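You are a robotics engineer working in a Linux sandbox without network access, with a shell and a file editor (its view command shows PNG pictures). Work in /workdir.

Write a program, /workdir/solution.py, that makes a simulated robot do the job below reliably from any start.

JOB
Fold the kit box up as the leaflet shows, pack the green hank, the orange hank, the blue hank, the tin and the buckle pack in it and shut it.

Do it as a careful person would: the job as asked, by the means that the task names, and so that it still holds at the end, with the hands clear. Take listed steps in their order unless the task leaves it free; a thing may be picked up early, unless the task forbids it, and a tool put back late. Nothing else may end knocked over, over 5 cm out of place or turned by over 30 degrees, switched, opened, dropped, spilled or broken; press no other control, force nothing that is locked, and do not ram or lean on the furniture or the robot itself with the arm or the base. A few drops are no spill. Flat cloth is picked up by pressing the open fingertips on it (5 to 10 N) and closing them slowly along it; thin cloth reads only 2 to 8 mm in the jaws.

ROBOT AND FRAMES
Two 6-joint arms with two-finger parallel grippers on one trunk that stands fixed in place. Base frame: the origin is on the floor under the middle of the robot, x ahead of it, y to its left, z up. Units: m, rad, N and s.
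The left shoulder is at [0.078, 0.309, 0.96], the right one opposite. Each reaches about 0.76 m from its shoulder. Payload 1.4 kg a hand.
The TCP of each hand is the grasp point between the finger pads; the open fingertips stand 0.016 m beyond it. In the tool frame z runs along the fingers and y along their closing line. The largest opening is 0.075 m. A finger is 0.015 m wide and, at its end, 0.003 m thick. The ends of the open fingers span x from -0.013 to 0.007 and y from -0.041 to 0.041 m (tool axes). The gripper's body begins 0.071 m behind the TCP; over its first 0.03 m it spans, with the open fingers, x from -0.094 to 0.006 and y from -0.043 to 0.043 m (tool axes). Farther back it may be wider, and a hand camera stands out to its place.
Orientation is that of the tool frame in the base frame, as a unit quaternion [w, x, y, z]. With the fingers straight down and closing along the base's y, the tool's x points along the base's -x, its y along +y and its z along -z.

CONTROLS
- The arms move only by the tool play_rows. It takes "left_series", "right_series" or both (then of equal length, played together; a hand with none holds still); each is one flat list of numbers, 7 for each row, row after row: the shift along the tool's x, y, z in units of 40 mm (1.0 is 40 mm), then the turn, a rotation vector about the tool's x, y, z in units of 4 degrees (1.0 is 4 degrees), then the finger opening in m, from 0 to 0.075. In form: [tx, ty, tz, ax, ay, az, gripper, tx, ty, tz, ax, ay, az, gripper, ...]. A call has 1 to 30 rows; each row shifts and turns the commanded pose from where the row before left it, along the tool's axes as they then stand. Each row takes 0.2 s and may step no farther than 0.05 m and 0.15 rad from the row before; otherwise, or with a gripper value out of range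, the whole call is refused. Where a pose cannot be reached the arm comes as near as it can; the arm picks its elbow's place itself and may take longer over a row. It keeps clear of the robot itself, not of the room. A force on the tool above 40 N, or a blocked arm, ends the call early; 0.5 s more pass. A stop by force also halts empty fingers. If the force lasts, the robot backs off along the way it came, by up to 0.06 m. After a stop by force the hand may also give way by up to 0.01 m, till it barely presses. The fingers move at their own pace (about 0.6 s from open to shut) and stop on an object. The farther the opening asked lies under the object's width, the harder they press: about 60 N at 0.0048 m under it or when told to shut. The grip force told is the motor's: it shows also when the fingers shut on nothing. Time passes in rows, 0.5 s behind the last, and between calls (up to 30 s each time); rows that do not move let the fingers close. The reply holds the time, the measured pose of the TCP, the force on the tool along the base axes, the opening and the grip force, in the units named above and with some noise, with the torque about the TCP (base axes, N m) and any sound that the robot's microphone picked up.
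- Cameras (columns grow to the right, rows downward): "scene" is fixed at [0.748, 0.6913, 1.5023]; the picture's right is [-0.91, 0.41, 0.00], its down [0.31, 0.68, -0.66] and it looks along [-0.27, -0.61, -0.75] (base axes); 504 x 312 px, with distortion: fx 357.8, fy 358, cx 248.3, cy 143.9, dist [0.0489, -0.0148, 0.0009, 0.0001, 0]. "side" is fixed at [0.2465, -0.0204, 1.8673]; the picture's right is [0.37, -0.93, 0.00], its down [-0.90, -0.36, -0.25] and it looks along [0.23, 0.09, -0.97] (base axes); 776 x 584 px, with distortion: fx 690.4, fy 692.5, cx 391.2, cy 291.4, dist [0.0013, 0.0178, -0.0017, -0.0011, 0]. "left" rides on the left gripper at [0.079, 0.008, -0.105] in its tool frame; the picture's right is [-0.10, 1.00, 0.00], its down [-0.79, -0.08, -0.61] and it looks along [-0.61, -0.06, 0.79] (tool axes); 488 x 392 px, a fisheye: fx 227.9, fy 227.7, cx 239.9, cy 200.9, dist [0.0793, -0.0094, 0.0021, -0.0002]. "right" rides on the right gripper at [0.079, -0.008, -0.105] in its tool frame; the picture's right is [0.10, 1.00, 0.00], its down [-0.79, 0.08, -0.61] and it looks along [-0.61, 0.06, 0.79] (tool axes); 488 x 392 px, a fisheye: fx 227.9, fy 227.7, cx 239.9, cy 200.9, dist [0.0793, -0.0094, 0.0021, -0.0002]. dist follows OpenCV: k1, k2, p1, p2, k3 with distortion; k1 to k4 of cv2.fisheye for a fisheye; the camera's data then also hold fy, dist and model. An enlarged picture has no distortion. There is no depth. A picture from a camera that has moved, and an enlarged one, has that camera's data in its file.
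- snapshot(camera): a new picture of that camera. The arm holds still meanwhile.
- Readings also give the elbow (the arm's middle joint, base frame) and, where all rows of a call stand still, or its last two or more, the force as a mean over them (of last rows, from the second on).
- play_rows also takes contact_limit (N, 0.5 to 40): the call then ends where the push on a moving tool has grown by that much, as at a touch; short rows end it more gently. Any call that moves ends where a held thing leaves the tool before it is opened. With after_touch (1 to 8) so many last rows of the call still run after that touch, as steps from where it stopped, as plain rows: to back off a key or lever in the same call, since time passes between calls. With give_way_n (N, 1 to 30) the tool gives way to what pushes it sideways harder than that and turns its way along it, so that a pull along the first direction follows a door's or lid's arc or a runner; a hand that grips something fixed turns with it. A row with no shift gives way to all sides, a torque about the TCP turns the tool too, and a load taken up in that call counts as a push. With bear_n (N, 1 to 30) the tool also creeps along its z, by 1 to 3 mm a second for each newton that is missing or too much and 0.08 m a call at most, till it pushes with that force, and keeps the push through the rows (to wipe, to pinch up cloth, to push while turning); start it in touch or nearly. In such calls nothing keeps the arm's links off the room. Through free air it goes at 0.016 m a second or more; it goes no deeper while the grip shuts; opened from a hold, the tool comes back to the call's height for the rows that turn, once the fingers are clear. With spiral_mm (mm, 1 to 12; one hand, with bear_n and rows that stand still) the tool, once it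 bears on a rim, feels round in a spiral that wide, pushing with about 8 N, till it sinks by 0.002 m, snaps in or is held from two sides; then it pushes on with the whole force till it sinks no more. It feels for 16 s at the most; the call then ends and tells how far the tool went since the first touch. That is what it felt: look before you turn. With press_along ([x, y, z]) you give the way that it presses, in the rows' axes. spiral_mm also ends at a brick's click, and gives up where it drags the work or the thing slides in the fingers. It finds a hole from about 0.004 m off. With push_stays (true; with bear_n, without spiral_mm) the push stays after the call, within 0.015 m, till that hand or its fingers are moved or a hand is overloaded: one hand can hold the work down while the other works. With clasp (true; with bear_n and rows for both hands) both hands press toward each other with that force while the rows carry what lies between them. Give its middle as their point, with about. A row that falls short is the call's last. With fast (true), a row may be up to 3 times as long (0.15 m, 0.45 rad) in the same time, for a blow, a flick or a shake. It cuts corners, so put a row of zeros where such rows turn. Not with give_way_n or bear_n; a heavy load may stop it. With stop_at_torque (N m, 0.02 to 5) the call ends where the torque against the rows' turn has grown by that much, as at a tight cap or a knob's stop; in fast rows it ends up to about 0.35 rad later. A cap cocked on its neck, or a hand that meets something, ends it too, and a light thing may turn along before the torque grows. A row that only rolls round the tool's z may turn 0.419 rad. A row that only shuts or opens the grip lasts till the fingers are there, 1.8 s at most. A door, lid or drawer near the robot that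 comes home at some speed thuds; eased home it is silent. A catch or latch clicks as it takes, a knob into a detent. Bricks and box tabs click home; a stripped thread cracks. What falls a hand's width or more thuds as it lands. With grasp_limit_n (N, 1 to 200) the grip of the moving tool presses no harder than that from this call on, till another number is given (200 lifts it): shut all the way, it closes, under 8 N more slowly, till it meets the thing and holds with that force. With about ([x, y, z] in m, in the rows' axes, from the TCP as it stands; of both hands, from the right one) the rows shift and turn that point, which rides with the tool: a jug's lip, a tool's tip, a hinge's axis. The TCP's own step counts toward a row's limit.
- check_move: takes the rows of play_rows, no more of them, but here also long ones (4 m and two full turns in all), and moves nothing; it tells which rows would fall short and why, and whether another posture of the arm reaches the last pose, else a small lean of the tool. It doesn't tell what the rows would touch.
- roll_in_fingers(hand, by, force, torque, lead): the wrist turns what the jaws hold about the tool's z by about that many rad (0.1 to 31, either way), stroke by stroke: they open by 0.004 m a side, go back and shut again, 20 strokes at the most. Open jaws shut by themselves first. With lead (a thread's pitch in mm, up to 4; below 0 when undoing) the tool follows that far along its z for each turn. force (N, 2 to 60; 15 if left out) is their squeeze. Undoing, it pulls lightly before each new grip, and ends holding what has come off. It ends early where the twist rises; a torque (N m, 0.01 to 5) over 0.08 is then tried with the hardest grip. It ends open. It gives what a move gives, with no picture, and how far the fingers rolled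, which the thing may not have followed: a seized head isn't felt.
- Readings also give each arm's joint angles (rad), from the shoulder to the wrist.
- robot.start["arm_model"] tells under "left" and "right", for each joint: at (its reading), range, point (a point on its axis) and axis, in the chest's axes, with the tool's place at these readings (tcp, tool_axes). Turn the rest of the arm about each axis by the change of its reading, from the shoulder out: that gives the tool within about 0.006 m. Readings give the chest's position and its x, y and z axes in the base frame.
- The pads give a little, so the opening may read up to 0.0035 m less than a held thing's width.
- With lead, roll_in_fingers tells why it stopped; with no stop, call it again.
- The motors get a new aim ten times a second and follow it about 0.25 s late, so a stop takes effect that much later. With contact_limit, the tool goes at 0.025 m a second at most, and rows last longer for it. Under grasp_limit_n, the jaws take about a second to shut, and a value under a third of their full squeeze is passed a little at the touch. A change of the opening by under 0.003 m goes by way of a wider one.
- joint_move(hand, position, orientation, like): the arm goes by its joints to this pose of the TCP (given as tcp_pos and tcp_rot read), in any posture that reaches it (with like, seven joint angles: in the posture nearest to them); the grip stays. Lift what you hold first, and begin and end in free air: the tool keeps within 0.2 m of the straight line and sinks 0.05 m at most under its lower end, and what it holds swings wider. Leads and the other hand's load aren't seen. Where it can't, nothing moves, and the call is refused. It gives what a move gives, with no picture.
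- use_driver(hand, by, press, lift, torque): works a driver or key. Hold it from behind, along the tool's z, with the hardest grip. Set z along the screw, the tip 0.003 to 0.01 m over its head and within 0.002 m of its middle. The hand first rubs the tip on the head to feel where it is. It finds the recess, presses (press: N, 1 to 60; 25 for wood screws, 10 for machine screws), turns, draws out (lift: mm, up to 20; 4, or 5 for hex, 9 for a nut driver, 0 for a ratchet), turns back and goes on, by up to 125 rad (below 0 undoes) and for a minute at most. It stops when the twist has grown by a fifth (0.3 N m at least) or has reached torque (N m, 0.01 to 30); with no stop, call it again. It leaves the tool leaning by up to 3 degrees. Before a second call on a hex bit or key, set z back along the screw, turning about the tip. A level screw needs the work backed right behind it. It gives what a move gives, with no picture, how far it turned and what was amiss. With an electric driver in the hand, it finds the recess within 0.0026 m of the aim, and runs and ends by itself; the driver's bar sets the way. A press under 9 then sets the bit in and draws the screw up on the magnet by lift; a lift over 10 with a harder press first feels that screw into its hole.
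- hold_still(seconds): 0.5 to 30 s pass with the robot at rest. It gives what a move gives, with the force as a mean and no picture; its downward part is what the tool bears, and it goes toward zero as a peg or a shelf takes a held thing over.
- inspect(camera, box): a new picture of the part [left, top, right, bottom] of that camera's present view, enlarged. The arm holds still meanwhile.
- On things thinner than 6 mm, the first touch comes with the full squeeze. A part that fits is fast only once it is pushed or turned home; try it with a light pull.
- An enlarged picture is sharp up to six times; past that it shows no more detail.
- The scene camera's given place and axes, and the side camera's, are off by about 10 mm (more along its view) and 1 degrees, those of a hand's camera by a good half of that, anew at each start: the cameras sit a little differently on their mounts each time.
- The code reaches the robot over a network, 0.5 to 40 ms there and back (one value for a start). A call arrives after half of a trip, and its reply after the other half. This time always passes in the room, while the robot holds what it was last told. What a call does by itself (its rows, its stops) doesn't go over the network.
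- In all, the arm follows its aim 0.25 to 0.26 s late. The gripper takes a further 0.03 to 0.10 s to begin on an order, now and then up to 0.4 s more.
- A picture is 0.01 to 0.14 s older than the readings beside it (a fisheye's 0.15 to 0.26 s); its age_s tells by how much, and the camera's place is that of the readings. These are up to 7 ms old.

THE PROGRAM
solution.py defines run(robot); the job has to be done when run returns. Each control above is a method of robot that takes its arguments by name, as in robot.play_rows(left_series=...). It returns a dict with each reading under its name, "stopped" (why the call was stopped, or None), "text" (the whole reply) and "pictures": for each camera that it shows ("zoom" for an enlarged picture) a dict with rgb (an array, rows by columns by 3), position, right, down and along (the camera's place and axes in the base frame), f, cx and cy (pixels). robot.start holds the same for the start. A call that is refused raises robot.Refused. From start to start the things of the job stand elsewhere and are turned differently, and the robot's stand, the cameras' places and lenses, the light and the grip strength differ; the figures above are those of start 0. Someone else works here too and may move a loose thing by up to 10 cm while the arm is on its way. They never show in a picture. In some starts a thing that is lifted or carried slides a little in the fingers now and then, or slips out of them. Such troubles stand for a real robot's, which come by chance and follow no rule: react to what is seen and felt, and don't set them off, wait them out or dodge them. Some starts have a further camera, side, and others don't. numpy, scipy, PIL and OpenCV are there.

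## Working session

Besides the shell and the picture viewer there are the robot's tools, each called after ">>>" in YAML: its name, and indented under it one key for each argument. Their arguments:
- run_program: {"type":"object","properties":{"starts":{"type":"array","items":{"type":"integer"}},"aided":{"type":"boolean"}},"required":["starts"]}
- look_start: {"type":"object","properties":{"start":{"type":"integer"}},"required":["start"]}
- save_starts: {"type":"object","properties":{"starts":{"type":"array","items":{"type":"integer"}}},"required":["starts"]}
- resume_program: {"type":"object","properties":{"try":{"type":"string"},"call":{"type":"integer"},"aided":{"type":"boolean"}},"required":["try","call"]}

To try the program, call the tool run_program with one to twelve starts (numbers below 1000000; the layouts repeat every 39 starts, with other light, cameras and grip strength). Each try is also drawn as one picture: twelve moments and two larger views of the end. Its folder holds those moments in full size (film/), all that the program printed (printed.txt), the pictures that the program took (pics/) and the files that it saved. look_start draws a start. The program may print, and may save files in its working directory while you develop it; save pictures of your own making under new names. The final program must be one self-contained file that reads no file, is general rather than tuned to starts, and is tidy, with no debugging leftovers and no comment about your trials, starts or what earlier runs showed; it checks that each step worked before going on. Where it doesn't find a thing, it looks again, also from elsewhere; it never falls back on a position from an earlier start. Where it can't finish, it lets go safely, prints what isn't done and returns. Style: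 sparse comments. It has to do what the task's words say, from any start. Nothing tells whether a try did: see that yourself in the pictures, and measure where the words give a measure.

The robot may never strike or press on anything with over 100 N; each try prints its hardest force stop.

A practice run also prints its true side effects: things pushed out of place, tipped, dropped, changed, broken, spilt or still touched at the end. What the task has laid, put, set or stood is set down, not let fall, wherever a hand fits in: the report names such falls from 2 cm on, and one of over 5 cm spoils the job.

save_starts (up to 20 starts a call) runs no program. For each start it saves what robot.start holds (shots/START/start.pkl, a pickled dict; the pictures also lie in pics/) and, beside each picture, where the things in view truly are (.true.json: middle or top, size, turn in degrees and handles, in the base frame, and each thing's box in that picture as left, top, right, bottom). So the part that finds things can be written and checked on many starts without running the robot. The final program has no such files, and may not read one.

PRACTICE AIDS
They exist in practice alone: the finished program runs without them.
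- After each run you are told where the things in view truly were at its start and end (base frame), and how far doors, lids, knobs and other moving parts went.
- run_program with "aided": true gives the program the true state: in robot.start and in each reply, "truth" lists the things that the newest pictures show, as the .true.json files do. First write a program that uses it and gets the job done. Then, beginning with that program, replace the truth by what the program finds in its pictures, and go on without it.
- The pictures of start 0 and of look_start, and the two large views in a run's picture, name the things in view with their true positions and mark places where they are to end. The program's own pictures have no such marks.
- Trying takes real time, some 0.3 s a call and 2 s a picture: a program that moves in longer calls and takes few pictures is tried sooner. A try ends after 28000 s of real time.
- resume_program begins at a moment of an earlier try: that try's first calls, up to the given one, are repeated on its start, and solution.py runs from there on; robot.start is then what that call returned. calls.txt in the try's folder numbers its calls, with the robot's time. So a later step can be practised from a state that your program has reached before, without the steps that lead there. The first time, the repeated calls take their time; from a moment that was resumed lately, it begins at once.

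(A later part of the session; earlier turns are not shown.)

```bash
cd /workdir; sed -n 350,700p src/f_fold.py
```

```text
                self.wait(hold / 5)
            felt = self.wall_angle(hand, name)
            self.trace("over %.0f" % felt, None)
            self.move(hand, keys[-4:], 0.1, rest=2)
        self.world.expect(name, max(0.58 * goal - 3, start), 15)
        for ear in riders(name)[1:] if firmly else ():
            self.world.expect(ear, -22, 15)
        self.look(hand)
        self.trace("after", hand)
        return felt

    def let_go(self, hand):
        here = Key(*self.world.tool(hand, self.aim[hand]))
        self.move(hand, [here, raised(here, 0.07)], 0.2, rest=2)

    def twist_keys(self, name, flip, outward, sideways):
        """One finger backs the side from within, next to the crease, while the other bends the ear in."""
        (R, t), angles, panel = self.world.frame(), self.world.angles(), PANELS[name]
        s, end = np.sign(panel.outline[0])
        tilt = R @ turn(EX, -end * outward) @ turn(EY, sideways) @ R.T

        def key(ear, gap):
            places = fold({panel.parent: min(angles[panel.parent], 83), name: ear}, R, t)
            (E, a), (F, b) = places[panel.parent], places[name]
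            backing, bending = E @ mm([s * 143, end * 70, 3 + gap]) + a, F @ mm([s * 143, end * 121, -gap]) + b
            tool = axes(-tilt[:, 2], flip * (bending - backing))
            width = min(OPEN, abs(tool[:, 1] @ (bending - backing)))
            return fingertip((backing + bending) / 2, tool, width, offset=tool @ [-0.003, 0, -0.011])

        first, last = key(angles[name], 17 + abs(sideways) / 7), key(30, 15)
        return [backed(first, 0.045), first, *(key(ear, 8) for ear in (20, 45, 70)), last, backed(last, 0.04)]

    def sweep_keys(self, name, flip, outward, sideways):
        """The inner finger sweeps an ear round; then the pair pinches it against the side."""
        (R, t), angles, panel = self.world.frame(), self.world.angles(), PANELS[name]
        s, end = np.sign(panel.outline[0])

        def key(ear, side, radius, width, share):
            E, shift = fold({panel.parent: side, name: ear}, R, t)[name]
            tool = R @ turn(EX, -end * outward * share) @ turn(EY, sideways) @ axes(-EZ, flip * s * EX)
            body = 8 * abs(np.sin(rad(ear))) + 7 * max(0, np.cos(rad(ear)))
            point = E @ mm([s * 122, end * (78.3 + radius), -body]) + shift
            return fingertip(point, tool, width / 1000, offset=-flip * tool[:, 1] * width / 2000)

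        sweep = [(50, 90, 45, 60, 0.9), (75, 88, 42, 68, 0.7), (100, 86, 42, 68, 0.45), (125, 86, 42, 56, 0.2),
                 (150, 86, 42, 36, 0), (178, 88, 42, 0, 0)]
        keys = [key(min(angles[name], 60) - 25, angles[panel.parent], 47, 44, 1), *(key(*row) for row in sweep)]
        keys += [key(140, 89, 38, 29, 0), key(105, 89, 36, 40, 0), key(78, 88, 36, 44, 0)]
        return [raised(keys[0], 0.055), *keys, raised(keys[-1], 0.055)]

    def at_ear(self, name, keys, fussy):
        sign = 1 if "front" in name else -1
        spots = [(0, y) for y in ((165, 110, 60) if sign > 0 else (-110, -60))]
        plans = [Plan(abs(sideways) / 20 + fussy * (sideways / 20) ** 2 + outward / 40, hand,
                      partial(keys, name, flip, outward, sideways))
                 for hand in HANDS for flip in (1, -1) for outward in (0, 18, 35)
                 for sideways in (0, -10, 10, -20, 20, -28, 28)]
        plan, before = self.assisted(plans, self.blocks(name, PANELS[name].parent), spots, f"the {name}"), self.angle(name)
        self.measure(plan.hand, name, -90, 116)
        log(name, plan.hand, plan.keys.args[1:])
        if abs(self.angle(name) - before) > 20:
            raise Moved(f"the {name} stands otherwise")
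        return plan.hand, plan.keys()

    def ear_left(self, hand, name, expected):
        side = PANELS[name].parent
        self.world.expect(name, expected, 10)
        self.world.unsettle(side, 4)
        self.measure(hand, name, -90, 116)
        self.trace("ear left", hand)

    def twist_ear(self, name):
        hand, keys = self.at_ear(name, self.twist_keys, 0)
        with self.touching(hand):
            self.move(hand, keys[1:5], 0.1, 0.7, rest=2, grasp_limit_n=15)
            self.trace("twist", hand)
            self.move(hand, keys[5:], 0.15, 0.7, rest=2)
        self.ear_left(hand, name, 34)

    def sweep_ear(self, name):
        (hand, keys), pinched = self.at_ear(name, self.sweep_keys, 1.5), False
        with self.touching(hand):
            self.move(hand, keys[1:-4], 0.1, rest=22, grasp_limit_n=15)
            pinched = 0.004 < self.opening(hand) < 0.022
            self.trace("ear", hand)
            self.move(hand, keys[-4:], 0.12, rest=2)
        self.ear_left(hand, name, 97 if pinched else 50)

    def chain(self, x, front, top, inner, reach, depth=0):
        """A point on the inner wall (mm), with the front wall's three creases at these angles."""
        E, t = fold({"front wall": front, "wall top": top, "inner wall": inner}, *self.world.frame())["inner wall"]
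        return E @ mm([x, -141.4 - reach, depth]) + t

    def across(self, point, slope, flip, lean, width, finger=0, force=(0, 0)):
        """A key for a hand that points toward the lid and down by slope; finger 1 is the one nearer to the lid."""
        R, a = self.world.frame()[0], rad(slope)
        closing = R @ [0, np.sin(a), np.cos(a)]
        tool = turn(closing, lean) @ axes(R @ [0, np.cos(a), -np.sin(a)], closing * flip)
        return fingertip(point, tool, width / 1000, R @ [0, *force], closing * finger * width / 2000)

    def lift_keys(self, x, flip, lean, slope):
        """The hand pinches the inner wall and draws the front wall up by it."""
        def key(front, total, width):
            return self.across(self.chain(x, front, (total - front) / 4, (total - front) * 0.75, 30, 1.5),
                               total, flip, lean, width)

        first, last = key(0, slope, 56), key(42, 72, 50)
        keys = [key(front, slope + (95 - slope) * min(1, front / 50), 0) for front in range(0, 91, 15)]
        return [backed(first, 0.06), first, *keys, key(60, 85, 0), key(42, 72, 0), last, backed(last, 0.05)]

    def front_plans(self, keys, slopes, places):
        return [Plan(abs(lean) / 30 + j / 3 + i / 2, hand, partial(keys, x * flip, flip, lean, slope))
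                for hand in HANDS for flip in (1, -1) for lean in (0, -15, 15, -28, 28) for j, x in enumerate(places)
                for i, slope in enumerate(slopes)]

    def lift_front(self):
        spots = [(x, y) for y in (15, 30) for x in (0, -45, 45)]
        plans = self.front_plans(self.lift_keys, (52, 60), (0, -25, 25))
        plan = self.assisted(plans, self.blocks(*FRONT), spots, "the front wall")
        hand, keys = plan.hand, plan.keys()
        log("lift", hand, plan.keys.args)
        with self.touching(hand):
            self.move(hand, keys[1:3], 0.08, rest=4, grasp_limit_n=40)
            self.trace("pinched", None)
            self.move(hand, keys[3:9], 0.07, rest=5)
            self.trace("lift", None)
            self.move(hand, [*keys[9:-1], *keys[-2:]], 0.1, rest=2)
        for name, angle, spread in zip(FRONT, (42, 5, 22), (12, 3, 12)):
            self.world.expect(name, angle, spread)
        self.look(hand)
        self.trace("lifted", hand)

    def heel_key(self, x, flip, width, force=0, height=57):
        """The fingers straddle the front wall, and the hand's heel bears on its top."""
        B, R = self.world.frame()[0], self.across(np.zeros(3), 90, flip, 25 * flip, 0).R
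        heel = R @ HEEL
        return fingertip(self.at(x + 1000 * heel @ B[:, 0], -78, height), R, width / 1000, -EZ * force, heel)

    def seat_keys(self, x, flip, *_):
        above = self.heel_key(x, flip, 34, height=62)
        return [raised(above, 0.05), above, self.heel_key(x, flip, 0, 28)]

    def roll_keys(self, x, flip, lean, slope):
        """One finger rolls the inner wall over the ears; then the pair pinches the double wall."""
        first, start = self.angle("front wall"), sum(map(self.angle, FRONT))

        def key(front, total, slope, width, force=(0, 0), gap=0):
            bend = max(total - front, start - first)
            return self.across(self.chain(x, front, bend / 5, bend * 0.8, 33, -2 - gap), slope, flip, lean, width, 1, force)

        path = [(65, start + 25, slope, 50, (1.5, 0)), (86, 150, slope, 56, (2.5, -1)), (87, 170, slope, 56, (2.5, -2.5)),
                (88, 190, 62, 54, (1.5, -5)), (88, 220, 68, 44, (0.5, -8)), (88, 245, 78, 26, (0, -8))]
        keys = [key(first, start, slope, 44, gap=18), *(key(*row) for row in path)]
        pinch = self.across(self.at(x, -78, 24), 88, flip, lean, 0, 0, (0, -3))
        return [backed(keys[0], 0.04), *keys, pinch, *self.seat_keys(x, flip)]

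    def press_tabs(self, hand, x, flip):
        heel = partial(self.heel_key, x, flip)
        for grip, force in ((7, 28), (14, 32), (4, 32)):
            self.move(hand, [heel(0, 0, 61), *[heel(0, force)] * 5, heel(0, 23)], 0.06, 0.3, grasp_limit_n=grip)
            self.trace("press", hand)
            if self.clicked:
                break
        self.move(hand, [*[heel(18, 28)] * 6, heel(18, 20)])
        self.trace("home", hand)
        self.move(hand, self.seat_keys(x, flip)[1::-1], rest=2)

    def roll_front(self):
        """Rolls the front wall in, or if it stands already, presses its tabs home."""
        standing = self.angle("front wall") > 80
        spots = [(x, y) for y in (25, 45, 65) for x in (0, -45, 45)]
        plans = self.front_plans(self.seat_keys if standing else self.roll_keys, (55, 65), (-55, -42, -66))
        plan = self.assisted(plans, self.blocks(*FRONT, *SIDES, *EARS), spots, "the front wall")
        hand, keys = plan.hand, plan.keys()
        log("roll", hand, plan.keys.args, round(plan.cost, 2))
        with self.touching(hand):
            if standing:
                self.move(hand, keys[1:2], 0.08)
            else:
                self.move(hand, keys[1:7], 0.06, rest=1, grasp_limit_n=200)
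                self.trace("roll", hand)
                if self.pose(hand)[0][2] > keys[6].p[2] + 0.009:
                    self.move(hand, [keys[6]._replace(push=keys[6].push * 1.8)], rest=3)
                    self.trace("harder", hand)
                self.move(hand, keys[7:9], 0.06, rest=5)
                self.trace("pinch", hand)
            if standing or 0.005 < self.opening(hand) < 0.016 and self.pose(hand)[0][2] < keys[8].p[2] + 0.015:
                self.press_tabs(hand, *plan.keys.args[:2])
            else:
                self.withdraw(hand, self.solve(hand, keys[-3]))
        shut = {name: (89, 1.5) for name in (*FRONT, *SIDES, *EARS[:2])}
        sprung = {**dict(zip(FRONT, ((50, 10), (18, 8), (55, 15)))), **{name: (self.angle(name), 4) for name in SIDES}}
        self.decide(hand, [shut] if self.clicked else [shut, sprung])
        self.trace("rolled", hand)

    def decide(self, hand, outcomes):
        """Takes on the outcome, given as creases' angles and spreads, that a new picture bears out best."""
        world, view, results = self.world, self.view(hand), []
        start = world.x, world.P
        for outcome in outcomes:
            world.x, world.P = start[0].copy(), start[1].copy()
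            for name, (angle, spread) in outcome.items():
                world.expect(name, angle, spread)
            results.append((world.fit(view) - 3 * world.clash(view), world.x, world.P))
        log("decide", [round(r[0], 2) for r in results])
        _, world.x, world.P = max(results, key=lambda result: result[0])
        self.look(hand, view)

    def lid_point(self, x, back, lid, y, depth=0, panel="lid", **angles):
        E, t = fold({**self.world.angles(), "back wall": back, "lid": lid, **angles}, *self.world.frame())[panel]
        return E @ mm([x, y, depth]) + t

    def raise_keys(self, s, flip, lean):
        """The hand pinches a wing and draws the lid up by it, keeping it taut."""
        R, wing = self.world.frame()[0], "left wing" if s < 0 else "right wing"

        def key(back, width, pull=0.0):
            tool = R @ turn(EX, lean + back / 3) @ axes(-EZ, flip * EX)
            return fingertip(self.lid_point(s * 113, back, 0, 228, 1.5, wing), tool, width,
                             R @ turn(EX, back) @ [0, pull, pull / 2])

        first, last = key(self.world.angles()["back wall"], 0.045), key(35, 0.04)
        keys = [key(back, 0.0, pull) for back, pull in ((20, 4), (40, 4), (55, 4), (70, 3), (50, 0), (35, 0))]
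        return [backed(first, 0.05), first, first._replace(width=0.0), *keys, last, backed(last, 0.05)]

    def raise_lid(self):
        plans = [Plan(abs(lean + 10) / 30, hand, partial(self.raise_keys, s, flip, lean))
                 for hand in HANDS for s in (-1, 1) for flip in (1, -1) for lean in (5, -10, -25)]
        spots = [(0, -22), (-45, -22), (45, -22), (0, 10)]
        plan = self.assisted(plans, self.blocks(*LID), spots, "the lid")
        hand, keys = plan.hand, plan.keys()
        log("raise", hand, plan.keys.args)
        with self.touching(hand):
            self.move(hand, keys[1:3], rest=4, grasp_limit_n=40)
            self.move(hand, keys[3:7], 0.12, rest=10)
            self.trace("up", None)
            self.move(hand, keys[7:], 0.15, rest=2)
        self.world.expect("back wall", 25, 10)
        self.world.expect("lid", 0, 5)
        self.look(hand)

    def lid_key(self, x, R, total, force=2.0):
        """The shut fingers on the lid, with the back wall upright."""
        point = self.lid_point(x, 90, total - 90, np.interp(total, (110, 150), (240, 199)))
        return fingertip(point, R, 0.0, self.world.frame()[0] @ turn(EX, total) @ EZ * force)

    def push_keys(self, x, R):
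        """The shut fingers push the lid over from behind."""
        angles, B = self.world.angles(), self.world.frame()[0]
        start = angles["back wall"] + angles["lid"]

        def key(total, bend=25, gap=0.0, force=2.5):
            back = min(total - angles["lid"], 90)
            edge, tip = (self.lid_point(x, back, total - back, y, 0, "flap", flap=angles["flap"] + bend) for y in (288, 333))
            beside = abreast(edge + R[:, 2] * min(0.04, edge[2] - TABLE - 0.015), R, [edge, tip], B[:, 1]) + B[:, 1] * gap
            share = np.clip((total - 80) / 30, 0, 1)
            point = beside * (1 - share) + self.lid_point(x, back, total - back, 240) * share
            return fingertip(point, R, 0.0, B @ turn(EX, max(total, 60)) @ EZ * force)

        first = key(start, 0, 0.015, 0)
        keys = [raised(first, 0.06), first, *map(key, np.linspace(start, 110, 8))]
        return keys + [self.lid_key(x, R, total) for total in (124, 138, 156, 180)]

    def tuck_keys(self, x, R, total=156):
        """The shut fingers hold the tray by its front wall; then they fold the flap in."""
        B = self.world.frame()[0]

        def on_flap(total, flap, gap=0):
            force = B @ turn(EX, total + flap) @ EZ * max(0, flap - 65) / 16
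            return fingertip(self.lid_point(x, 90, total - 90, 313, -1 - gap, "flap", flap=flap), R, 0.0, force)

        def at(y, z, force=(0, 0)):
            return fingertip(self.at(x, y, z), R, 0.0, B @ [0, *force])

        keys = [at(-78, 57, (6, -18)), at(-80, 62), at(-135, 110), on_flap(total, 55, 20)]
        return keys + [*(on_flap(total, flap) for flap in (60, 85, 112)), at(-62, 68, (4, 0)), at(-90, 78), at(-130, 90)]

    def lid_plans(self):
        """One hand's way to hold the tray and tuck the flap, and the other's to push the lid over."""
        B, blocks, found = self.world.frame()[0], self.blocks(*LID), []
        tucks = [Plan(abs(lean - 33) / 30 + abs(x) / 100 + abs(way) / 80 + abs(np.sin(rad(yaw))), hand,
                      partial(self.tuck_keys, x, B @ upright(yaw, lean, turn(EZ, way) @ -EY)))
                 for hand in HANDS for x in (0, -30, 30) for lean in (25, 33, 42) for way in (0, -30, 30)
                 for yaw in (0, -30, 30, 150, 180, 210)]
        for tuck, Q in itertools.islice(self.ranked(tucks, blocks), 12):
            hand, x = other(tuck.hand), tuck.keys.args[0]
            pushes = [Plan(2 * norm(B.T @ R[:, 2] - [0, -0.4, -0.9]) + abs(R[:, 1] @ B[:, 0]) + abs(shift) / 50,
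                           hand, partial(self.push_keys, x + shift, R)) for _, R in STANCES for shift in (0, -25, 25)]
            for push, _ in itertools.islice(self.ranked(pushes, blocks, Q[:, [0] * 12 + [6, 7]]), 1):
                found.append((tuck, push))
            if len(found) == 2:
                break
        if not found:
            raise OutOfReach("no way to reach the lid with both hands")
        return min(found, key=lambda plans: sum(plan.cost for plan in plans))

    def press(self, plan):
        """Lands a hand softly on the first key of its plan."""
        pressed = plan.keys()[0]
        self.move(plan.hand, [raised(pressed, 0.008)], 0.15, rest=1)
        self.settle(plan.hand)
        self.move(plan.hand, [*landing(pressed)[2:], pressed])

    def lid_angle(self, hand):
        """The lid's slope, as told by the fingers that rest on it."""
        _, y, z = self.world.frame()[0].T @ (self.tip(hand) - self.at(0, 81.5, 54.5))
        return deg(np.arctan2(z, y)) % 360

    def shut_lid(self):
        tuck, push = self.lid_plans()
        front, rear, on_lid = self.adopt(tuck).hand, self.adopt(push).hand, partial(self.lid_key, *push.keys.args)
        log("lid", front, round(tuck.cost, 2), tuck.keys.args[0], round(push.cost, 2), push.keys.args[0])
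        self.go({front: raised(tuck.keys()[0], 0.06), rear: push.keys()[0]})
        self.check(rear)
        self.check(front)
        with self.touching(rear):
            self.press(tuck)
            self.trace("hold", None)
            self.move(rear, push.keys()[1:-2], 0.1)
            self.trace("pushed", None)
            self.move(front, tuck.keys()[1:3], 0.15)
            self.move(rear, [on_lid(147), on_lid(156)], 0.06, rest=1)
            self.trace("lower %.0f" % self.lid_angle(rear), None)
            keys = tuck.keys(np.clip(self.lid_angle(rear), 148, 162))
            self.move(front, keys[3:5], 0.08)
            self.move(front, keys[5:7], 0.04, rest=1)
            self.trace("in", None)
            self.play({front: self.line(front, keys[7:8], 0.02), rear: self.line(rear, [on_lid(170, 5)], 0.02)})
            self.trace("tucked %.0f" % self.lid_angle(rear), None)
            self.move(front, keys[8:])
            self.move(rear, [on_lid(181, 10)], 0.04, rest=15)
            self.trace("pressed %.0f" % self.lid_angle(rear), None)
            self.let_go(rear)
        self.go({hand: self.parked(hand) for hand in HANDS})
        self.go({front: self.beside_front(front)})
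        shut = {**{name: (89, 2) for name in LID}, "lid": (88, 6)}
        ajar = [{"back wall": (back, 12), "lid": (lid, 15), "flap": (60, 8)} for back, lid in ((50, 40), (80, 65))]
        self.decide(front, [shut, *ajar])
        self.trace("done", None)

    def beside_front(self, hand):
        """A place from which a hand's camera sees the lid's slope."""
        return Key(self.at(0, -90, 170) + EX * 0.01, DOWN)
```

```bash
cd /workdir; cat src/g_job.py
```

```text
# Views of the table for the left hand, mirrored for the right: place, turn inward, pitch and roll.
SURVEY = [((0.33, 0.32, 0.98), 0, 0, 0), ((0.41, 0.28, 1.0), 10, 38, 0), ((0.38, 0.2, 0.98), 40, 8, 0)]
SECOND_SURVEY = [((0.27, 0.3, 0.93), -20, 0, 0), ((0.44, 0.3, 0.96), -15, 22, 0), ((0.36, 0.16, 1.0), 10, 20, 0)]
CLOSE_VIEWS = [((0.46, 0.17, 0.86), 0, 28, 17), ((0.42, 0.16, 0.84), 75, 6, -17)]
# Where the things go in the box (mm), their length along its y.
SLOTS = {"tin": [(62, -30)], "buckle pack": [(63, 28)], **{name: [(-66, 0), (-24, 0), (18, 0)] for name in THINGS if "hank" in name}}


def lump(name, place, floor=0.0):
    return turn(EZ, place.yaw), np.r_[place.xy, TABLE + floor + THINGS[name][2] / 2], THINGS[name] / 2


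class Job(Folder):
    def __init__(self, robot):
        super().__init__(robot)
        self.leaflet, self.home, self.tight, self.things, self.packed = [], None, False, {}, {}

    def tour(self, stations, shift=np.zeros(3)):
        """Pictures from both hands at these stations."""
        views = []
        for place, yaw, pitch, roll in stations:
            goals = {h: Key(np.array(place) * [1, s, 1] + shift,
                            turn(EZ, -s * yaw) @ expm(rad([s * roll, -pitch, 0])) @ DOWN, OPEN)
                     for h, s in zip(HANDS, (1, -1))}
            with suppress(Trouble):
                self.go(goals)
            views += [self.view(h) for h in HANDS]
        return views

    def cameras(self, views):
        return [self.world.camera(view)[0] for view in views]

    def locate_box(self, views, yaws):
        """Finds the box anywhere on the table; tells whether the pictures bear it out."""
        world, results = self.world, []
        places = find_card(self.cameras(views), world.angles(), yaws)
        turned = [place for place in places if abs(wrap(rad(place.yaw - places[0].yaw))) > 2]
        start = world.x, world.P
        for place in places[:1] + turned[:1]:
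            world.x, world.P = start[0].copy(), start[1].copy()
            world.put([*place.xy, rad(place.yaw)], 0.02, 4)
            results.append((np.mean([world.fit(view) for view in views]), world.x, world.P))
        matched, *state = max(results, key=lambda result: result[0])
        world.x, world.P = state if matched > 0.55 else start
        self.seen(views[-1], matched)
        return matched > 0.55

    def survey(self):
        views = []
        for stations in (SURVEY, SECOND_SURVEY):
            new = self.tour(stations)
            for view in new:
                self.world.see_fingertips(view)
            views += new
            if self.locate_box(views, range(0, 360, 4)):
                break
        else:
            raise Trouble("the box was not found")
        cameras = self.cameras(views)
        self.table = find_table(cameras, self.world.places())
        foot = find_leaflet(cameras, self.table, self.world.places())
        self.leaflet = [board(foot)] if foot.score > 0.25 else []
        (_, right), (_, left) = self.table
        self.furniture = self.leaflet + [(np.eye(3), np.array([0.5, y, 0]), np.array([1, 0.5, height])) for y, height in
                                         ((right - 0.5, 2), (left + 0.51, TABLE + 0.15), (left + 0.58, TABLE + 0.3))]
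        for name in THINGS:
            self.spot(name, cameras)
        self.home = self.best_place()
        log("table", self.table.ravel(), "leaflet", foot.xy, foot.yaw, "home", self.home, [(n[:4], round(float(p.score), 2), *p.xy.round(3).tolist()) for n, p in self.things.items()])

    def floor(self, xy):
        """The height of the card, if any, that a thing at this place lies on."""
        places = {name: place for name, place in self.world.places().items() if name in ("base", "back wall", "lid")}
        return max(0, 1 - cast(places, np.r_[xy, TABLE + 1], np.r_[xy, TABLE][None])[1][0])

    def spot(self, name, cameras, near=None, floors=(0,)):
        """Looks for a thing near a place or all over the table, and notes where it lies."""
        bounds = self.table + [(0, 0.02), (0, -0.02)] if near is None else near[:2] + np.array([[-0.15], [0.15]])
        hiding = self.leaflet + [block for other_name, block in self.loose.items() if name == "tin" != other_name]
        places = [(find_thing(cameras, name, bounds, hiding, floor), floor) for floor in floors]
        place = max((place._replace(score=place.score - 10 * max(0, abs(self.floor(place.xy) - floor) - 0.01))
                     for place, floor in places), key=lambda place: place.score)
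        log("spot", name, round(float(place.score), 2), place.xy, place.yaw)
        if place.score < (0.58 if name == "tin" else 0.45):
            return False
        if name in self.things:
            place = place._replace(yaw=place.yaw + 180 * round((self.things[name].yaw - place.yaw) / 180))
        self.things[name], self.loose[name] = place, lump(name, place, self.floor(place.xy))
        return True

    def best_place(self):
        """Where the box is best worked on: in reach of both arms, on the table and clear of the rest."""
        now = self.world.place()
        straight = np.pi * round(now[2] / np.pi)
        outline = np.vstack([RINGS[name] @ R.T + t for name, (R, t) in fold(self.world.angles()).items()])
        inset, margin = (0.08, 0.012) if self.tight else (0.112, 0.03)

        def gap(blocks, places):
            return gaps(blocks, np.array([outline @ expm(EZ * yaw).T + (x, y, TABLE) for x, y, yaw in places]), 0)

        def awkward(place):
            miss = (place - [0.41, -0.04 * np.cos(straight), straight]) / [0.03, 0.05, rad(10)]
            return miss @ miss + max(0, self.table[0, 0] + inset - place[0]) / 0.002

        best = np.inf, now
        grid = itertools.product(np.arange(0.33, 0.465, 0.005), np.arange(-0.12, 0.125, 0.02), rad(np.arange(-12, 13, 3)))
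        for place in sorted(np.array(list(grid)) + [0, 0, straight], key=awkward):
            if awkward(place) > best[0]:
                break
            cost = awkward(place) + max(0, margin - gap(self.leaflet, [place])[0]) / 0.001
            if cost < best[0]:
                near = gap(self.loose.values(), np.linspace(now, place, 6)[1:])
                cost += max(0, 0.005 - near.min()) / 0.006 + max(0, 0.035 - near[-1]) / 0.025
                best = min(best, (cost, place), key=lambda entry: entry[0])
        return best[1]

    def handles(self):
        """The ways to pinch a standing wall, each with its cost."""
        def side(name, y, flip, lean):
            (R, t), s = self.world.places()[name], np.sign(PANELS[name].pivot[0])
            tool = self.world.frame()[0] @ turn(EX, lean) @ axes(-EZ, flip * EX)
            return fingertip(R @ mm([s * 133, y, 1.5]) + t, tool, 0.04)

        def inner(x, flip, lean, slope):
            return self.lift_keys(x, flip, lean, slope)[1]._replace(width=np.interp(slope, (52, 64), (0.06, OPEN)))

        found = [(abs(y) / 100 + abs(lean) / 40, partial(side, name, y, flip, lean))
                 for name in SIDES if self.angle(name) > 65
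                 for y in (0, -35, 35) for flip in (1, -1) for lean in (0, -20, 20)]
        if self.angle("front wall") < 15 and self.angle("wall top") + self.angle("inner wall") > 22:
            found += [(0.5 + abs(x) / 100 + abs(lean) / 40 + slope / 100, partial(inner, x, flip, lean, slope))
                      for x in (0, -45, 45) for flip in (1, -1) for lean in (0, -15, 15, -28, 28) for slope in (52, 64)]
        return found

    def slide_keys(self, handle, goal):
        (R, t), grip, keys = self.world.frame(), handle(), []
        for place in np.linspace(self.world.place(), goal, 4):
            B, b = self.world.frame(place)
            keys.append(Key(B @ R.T @ (grip.p - t) + b, B @ R.T @ grip.R, 0.0))
        last = keys[-1]._replace(width=grip.width)
        return [backed(grip, 0.055), grip, *keys, last, backed(last, 0.055)]

    def slide(self):
        """Pinches a standing wall and slides the box by it to its working place."""
        now = self.world.place()
        plans = [Plan(cost + 4 * (1 - share), hand, partial(self.slide_keys, handle, now + share * (self.home - now)))
                 for cost, handle in self.handles() for hand in HANDS for share in (1, 0.5)]
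        plan = self.choose(plans, self.obstacles(), "a wall to move the box by")
        hand = plan.hand
        log("slide", hand, plan.cost, plan.keys.args[0].args, plan.keys.args[1])
        self.go({hand: plan.keys()[0], other(hand): self.parked(other(hand))})
        self.check(hand)
        keys, (R, t) = plan.keys(), self.world.frame()
        with self.touching(hand):
            self.move(hand, keys[1:3], 0.08, rest=4, grasp_limit_n=40)
            if self.opening(hand) > 0.001:
                p, A = self.pose(hand)
                self.move(hand, keys[3:6], 0.08, 0.3, rest=1)
                self.settle(hand, 0.004)
                self.trace("slid", hand)
                q, B = self.pose(hand)
                spin = logm(B @ A.T)[2]
                self.world.put([*(q + expm(EZ * spin) @ (t - p))[:2], self.world.place()[2] + spin], 0.008, 3)
                self.move(hand, [keys[6], *keys[6:]], 0.1, rest=2)
            else:
                self.shunned += self.chosen
                self.move(hand, [keys[1], keys[1], keys[0]], 0.1, rest=2)
        for name in (*FRONT[1:], *SIDES):
            self.world.unsettle(name, 4 if self.angle(name) > 3 else 0)
        self.look(hand)
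        self.trace("placed", hand)

    def off_place(self):
        """How far the box is from its working place; 1 is near enough."""
        return (abs(self.world.place() - self.home) / (0.009, 0.025, rad(4))).max()

    def centre(self, slack):
        if self.off_place() > slack and self.handles():
            self.lift_hands()
            for _ in range(3):
                self.slide()
                if self.off_place() <= 1:
                    break

    def lift_hands(self):
        for hand in HANDS:
            if self.push[hand].any():
                self.let_go(hand)

    def free_hands(self):
        for hand in sorted(HANDS, key=lambda h: (h not in self.astray, self.push[h].any())):
            with suppress(Trouble):
                if hand in self.astray or self.push[hand].any():
                    self.withdraw(hand)

    def leave(self):
        self.free_hands()
        with suppress(Trouble):
            self.go({hand: self.parked(hand) for hand in HANDS})

    def recover(self):
        """Frees both hands and finds the box anew."""
        self.free_hands()
        for name, angle in self.world.angles().items():
            self.world.unsettle(name, 8 if angle > 5 else 2)
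        yaws = deg(self.world.place()[2]) + np.arange(-60, 61, 4)
        if not any(self.locate_box(self.tour(stations), yaws) for stations in (SURVEY[::2], SECOND_SURVEY)):
            raise Lost("the box was not found again")

    def achieve(self, what, done, act, tries, slack=2.5):
        """Repeats a step until the box shows that it is done."""
        self.shunned = []
        for _ in range(tries):
            if done():
                return
            before, self.chosen = np.array(list(self.world.angles().values())), []
            try:
                self.centre(slack)
                act()
            except Moved:
                continue
            except OutOfReach as why:
                log("TROUBLE", what, why)
                self.tight, slack = self.tight != (self.off_place() <= 1), 1
                self.home = self.best_place()
            except Trouble as why:
                log("TROUBLE", what, why)
                self.recover()
            if (list(self.world.angles().values()) - before).max() < 8:
                self.shunned += self.chosen
        if not done():
            raise Trouble(f"could not {what}")

    def calibrate(self):
        x, y, yaw = self.world.place()
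        for view in self.tour(CLOSE_VIEWS, np.array([min(0, x - 0.41), y + 0.07 * np.cos(yaw), 0])):
            self.world.see_fingertips(view)
            self.seen(view, self.world.fit(view))

    def raise_wall(self, name, enough, goal):
        """Lifts a flat wall until it can be pushed, and folds it so far over that it springs back to its place."""
        folds = []

        def act():
            if self.angle(name) < 20:
                return self.lift_edge(name)
            last = folds[-1] + np.clip((enough + 3 - self.angle(name)) / 0.6, 3, 14) if folds else goal
            felt = self.overfold(name, min(last, 176), 25, name in SIDES)
            folds.append(max(felt, goal - 8) if name in SIDES else last)

        self.achieve(f"raise the {name}", lambda: self.angle(name) > enough - max(0, len(folds) - 1), act, 12, 1.7)
        self.trace("KEEP " + name, None)

    def fold_ear(self, name):
        self.achieve(f"fold the {name} in", lambda: self.angle(name) > 86,
                     lambda: (self.twist_ear if self.angle(name) < 18 else self.sweep_ear)(name), 8)
        self.trace("KEEP " + name, None)

    def bend_inner_wall(self):
        self.calibrate()
        self.achieve("bend the inner wall", lambda: self.angle("wall top") + self.angle("inner wall") > 26,
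                     partial(self.lift_edge, "wall top"), 9, np.inf)
        self.trace("KEEP bent", None)

    def raise_sides(self):
        for name in SIDES[::-1 if np.cos(self.home[2]) > 0 else 1]:
            self.raise_wall(name, 87, 152)

    def fold_ears(self):
        for name in EARS:
            self.fold_ear(name)

    def close_front(self):
        nudged = set()

        def act():
            # An ear of a side that leans out stands in the way of the inner wall.
            leaning = [name for name in SIDES if self.angle(name) < 86 and name not in nudged]
            if leaning:
                self.overfold(leaning[0], 100, 3)
                nudged.add(leaning[0])
            elif self.angle("front wall") < 24:
                self.lift_front()
                self.trace("KEEP lifted", None)
            else:
                self.roll_front()
                nudged.clear()

        self.clicked = False
        self.achieve("close the front wall", lambda: self.clicked and self.angle("front wall") > 80, act, 12)
        self.trace("KEEP tray", None)

    def fold_lid(self):
        for name in WINGS:
            self.raise_wall(name, 89, 172)
        self.raise_wall("flap", 41, 92)
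        self.achieve("raise the lid", lambda: self.angle("back wall") + self.angle("lid") > 13, self.raise_lid, 4, 1.7)
        self.trace("KEEP raised", None)

    def grip_key(self, name, point, yaw, flip, pitch, shift, skew=0, roll=0):
        """The open fingers down to the floor on both sides of a thing that lies at this point."""
        R = turn(EZ, yaw + skew) @ turn(EX, roll) @ turn(EY, pitch) @ axes(-EZ, flip * EY)
        width = min(OPEN, THINGS[name][1] + 0.026 + abs(skew) / 3000)
        return fingertip(point + turn(EZ, yaw) @ [shift, 0, 0.002 + width / 2 * abs(np.sin(rad(roll)))], R, width)

    def pick_keys(self, name, spin, *style):
        place = self.things[name]
        grip = self.grip_key(name, np.r_[place.xy, TABLE + self.floor(place.xy)], place.yaw + spin, *style)
        return [backed(grip, 0.075), grip, raised(grip, 0.06)]

    def put_keys(self, name, slot, spin, *style):
        grip = self.grip_key(name, self.at(*slot, 2), deg(self.world.place()[2]) + spin, *style)
        grip = grip._replace(width=THINGS[name][1] + 0.011)
        return [raised(grip, 0.09), grip]

    def pick_plans(self, name):
        tin, hank = name == "tin", "hank" in name
        for style in itertools.product(range(0, 180, 30) if tin else (0,), (1, -1), (0, -15, 15, -28, 28, -40, 40),
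                                       (0, -0.018, 0.018) if hank else (0,), (0,) if tin else (0, -15, 15, -30, 30),
                                       (0, -12, 12, -24, 24)):
            pitch, shift, skew, roll = style[2:]
            cost = abs(pitch) / 30 + abs(shift) / 0.02 + (skew / 20) ** 2 + (roll / 13) ** 2
            yield from (Plan(cost, hand, partial(self.pick_keys, name, *style)) for hand in HANDS)

    def best_put(self, name, hand, flip, pitch, shift):
        """The best way to set down a thing that is held so; the hand may stand a little straighter than it did."""
        hank, taken = "hank" in name, [slot for other_name, slot in self.packed.items() if other_name != name]
        puts = [Plan(i / 10 + abs(np.cos(rad(spin))) / 2 + abs(turned) / 12 + eased / (8 if hank else 16), hand,
                     partial(self.put_keys, name, slot, spin + turned, flip, pitch - np.sign(pitch) * eased, shift))
                for i, slot in enumerate(SLOTS[name]) if slot not in taken for spin in range(90, 450, 180 if hank else 90)
                for turned in ((0, -8, 8) if hank else (0, -20, 20)) for eased in (0, 12, 24)[:3 - hank] if eased <= abs(pitch)]
        return next(self.ranked(puts, self.blocks("base", *SIDES, *EARS)), (None,))[0]

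    def pack_plans(self, name):
        """The best way to pick a thing up that lets the same hand set it down in a free slot."""
        places, best, best_put = self.world.places(), (np.inf, None, None), cache(partial(self.best_put, name))
        others = [block for other_name, block in self.loose.items() if other_name != name]
        walls = others + slabs({n: place for n, place in places.items() if n not in ("base", "back wall", "lid")})
        for pick, _ in self.ranked(self.pick_plans(name), [TABLE_TOP, *others, *slabs(places)]):
            if pick.cost > best[0]:
                break
            grip, put = pick.keys()[1], best_put(pick.hand, *pick.keys.args[2:5])
            fingers = hand_spheres(grip.width)[-FINGERS:]
            crowding = max(0, 0.006 - gaps(walls, (grip.p + fingers[:, :3] @ grip.R.T)[None], fingers[:, 3])[0])
            if put:
                best = min(best, (pick.cost + put.cost + crowding / 0.004, pick, put), key=lambda entry: entry[0])
        if best[1] is None:
            raise OutOfReach(f"no way to reach the {name}")
        return self.adopt(best[1]), best[2]

    def search(self, name):
        self.things.pop(name, None)
        self.loose.pop(name, None)
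        views = []
        for stations in (SURVEY, SECOND_SURVEY):
            views += self.tour(stations)
            self.look(views[-1]["hand"], views[-1])
            if self.spot(name, self.cameras(views), None, (0, 0.025, 0.05)):
                return
        raise Trouble(f"the {name} was not found")

    def in_box(self, name):
        """A thing's place (mm) and turn in the box's frame, and whether it is clear of the walls, wings and flap."""
        (R, t), (B, middle, half) = self.world.frame(), self.loose[name]
        at, B = R.T @ (middle - t) * 1000, R.T @ B
        reach = half[:2] if name == "tin" else abs(B[:2, :2]) @ half[:2]
        return at[:2], deg(np.arcsin(abs(B[0, 0]))), (abs(at[:2] - (0, 3)) + reach * 1000 < (92, 70)).all()

    def set_down(self, hand, name, key):
        held = key._replace(width=0.0)
        self.move(hand, [raised(held, 0.04)], 0.1, rest=1)
        self.settle(hand, 0.003)
        self.move(hand, landing(held, 3), 0.08, rest=2)
        self.trace("down", hand)
        self.move(hand, [key, key, key, raised(key, 0.03), raised(key, 0.11)], 0.1, rest=2)
        self.laden.discard(hand)

    def fetch(self, name):
        """Takes a thing to its slot, and sees whether it lies there."""
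        if name not in self.things:
            self.search(name)
        (pick, put), before = self.pack_plans(name), self.things[name]
        hand, slot = pick.hand, put.keys.args[1]
        log("pack", name, hand, round(pick.cost, 2), pick.keys.args[1:], round(put.cost, 2), put.keys.args[1:3])
        self.go({hand: pick.keys()[0], other(hand): self.parked(other(hand))})
        if not self.spot(name, self.cameras([self.view(hand)]), before.xy, {0, round(self.floor(before.xy), 2)}):
            self.search(name)
        if name not in self.things or norm(self.things[name].xy - before.xy) > 0.02 or \
                abs(self.things[name].yaw - before.yaw) > 20 or norm(self.pose(hand)[0] - pick.keys()[0].p) > 0.04:
            raise Moved(f"the {name} has moved")
        above, grip, lifted = pick.keys()
        self.move(hand, [above, backed(grip, 0.028)], rest=1)
        self.settle(hand, 0.003)
        self.move(hand, landing(grip, 1.5), 0.08, rest=1)
        if self.pose(hand)[0][2] < grip.p[2] + 0.009:
            self.move(hand, [grip._replace(width=0.0)], rest=5, grasp_limit_n=22)
        self.trace("grip", hand)
        if abs(self.opening(hand) - THINGS[name][1] + 0.002) > 0.008:
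            self.shunned += self.chosen
            self.move(hand, [grip, grip, grip, above], rest=2)
            raise Moved(f"the {name} was missed")
        del self.loose[name]
        self.laden.add(hand)
        self.move(hand, [lifted._replace(width=0.0)], 0.1)
        try:
            self.go({hand: put.keys()[0]._replace(width=0.0)}, 1)
            self.check(hand)
        except Stopped:
            raise
        except Trouble:
            self.go({hand: lifted._replace(width=0.0)}, 1)
            self.set_down(hand, name, grip)
            raise
        self.trace("carried", hand)
        self.set_down(hand, name, put.keys()[1])
        self.world.loosen(0.004, 1.5)
        if not self.spot(name, self.cameras([self.look(hand)]), self.at(0, 0, 0), (CARD,)):
            self.search(name)
        at, askew, clear = self.in_box(name)
        log("in box", at, round(askew), clear)
        self.trace("KEEP " + name, None)
        if clear and norm((at - slot) / (1, 1.5)) < 18 and (askew < 25 or "hank" not in name):
            self.packed[name] = slot
            del self.loose[name]

    def pack(self):
        self.lift_hands()
        self.shunned, tries = [], dict.fromkeys(SLOTS, 0)
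        while len(self.packed) < len(THINGS):
            name = min((name for name in SLOTS if name not in self.packed), key=lambda name: tries[name] // 2)
            if tries[name] > 2 and name in self.loose and self.in_box(name)[2]:
                self.packed[name] = self.loose.pop(name) and None
                continue
            if tries[name] == 8:
                raise Trouble(f"could not pack the {name}")
            self.chosen, tries[name] = [], tries[name] + 1
            try:
                self.centre(3)
                self.fetch(name)
            except (Moved, OutOfReach) as why:
                log("TROUBLE", why)
            except Trouble as why:
                log("TROUBLE", why)
                self.things.pop(name, None)
                self.laden.clear()
                self.recover()
        self.trace("KEEP packed", None)

    def shut(self):
        self.achieve("shut the lid", lambda: self.angle("back wall") + self.angle("lid") > 171, self.shut_lid, 5, 1.7)


def run(robot):
    job = Job(robot)
    steps = [("find the box", job.survey), ("bend the inner wall", job.bend_inner_wall),
             ("raise the sides", job.raise_sides), ("fold the ears in", job.fold_ears),
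             ("close the front wall", job.close_front), ("fold the wings and the flap", job.fold_lid),
             ("pack the things", job.pack), ("shut the lid", job.shut)]
    for i, (_, step) in enumerate(steps):
        try:
            step()
        except Trouble as why:
            print(f"Not done: {', '.join(what for what, _ in steps[i:])} ({why}).")
            break
    else:
        print("The box is folded, packed and shut.")
    job.leave()
```

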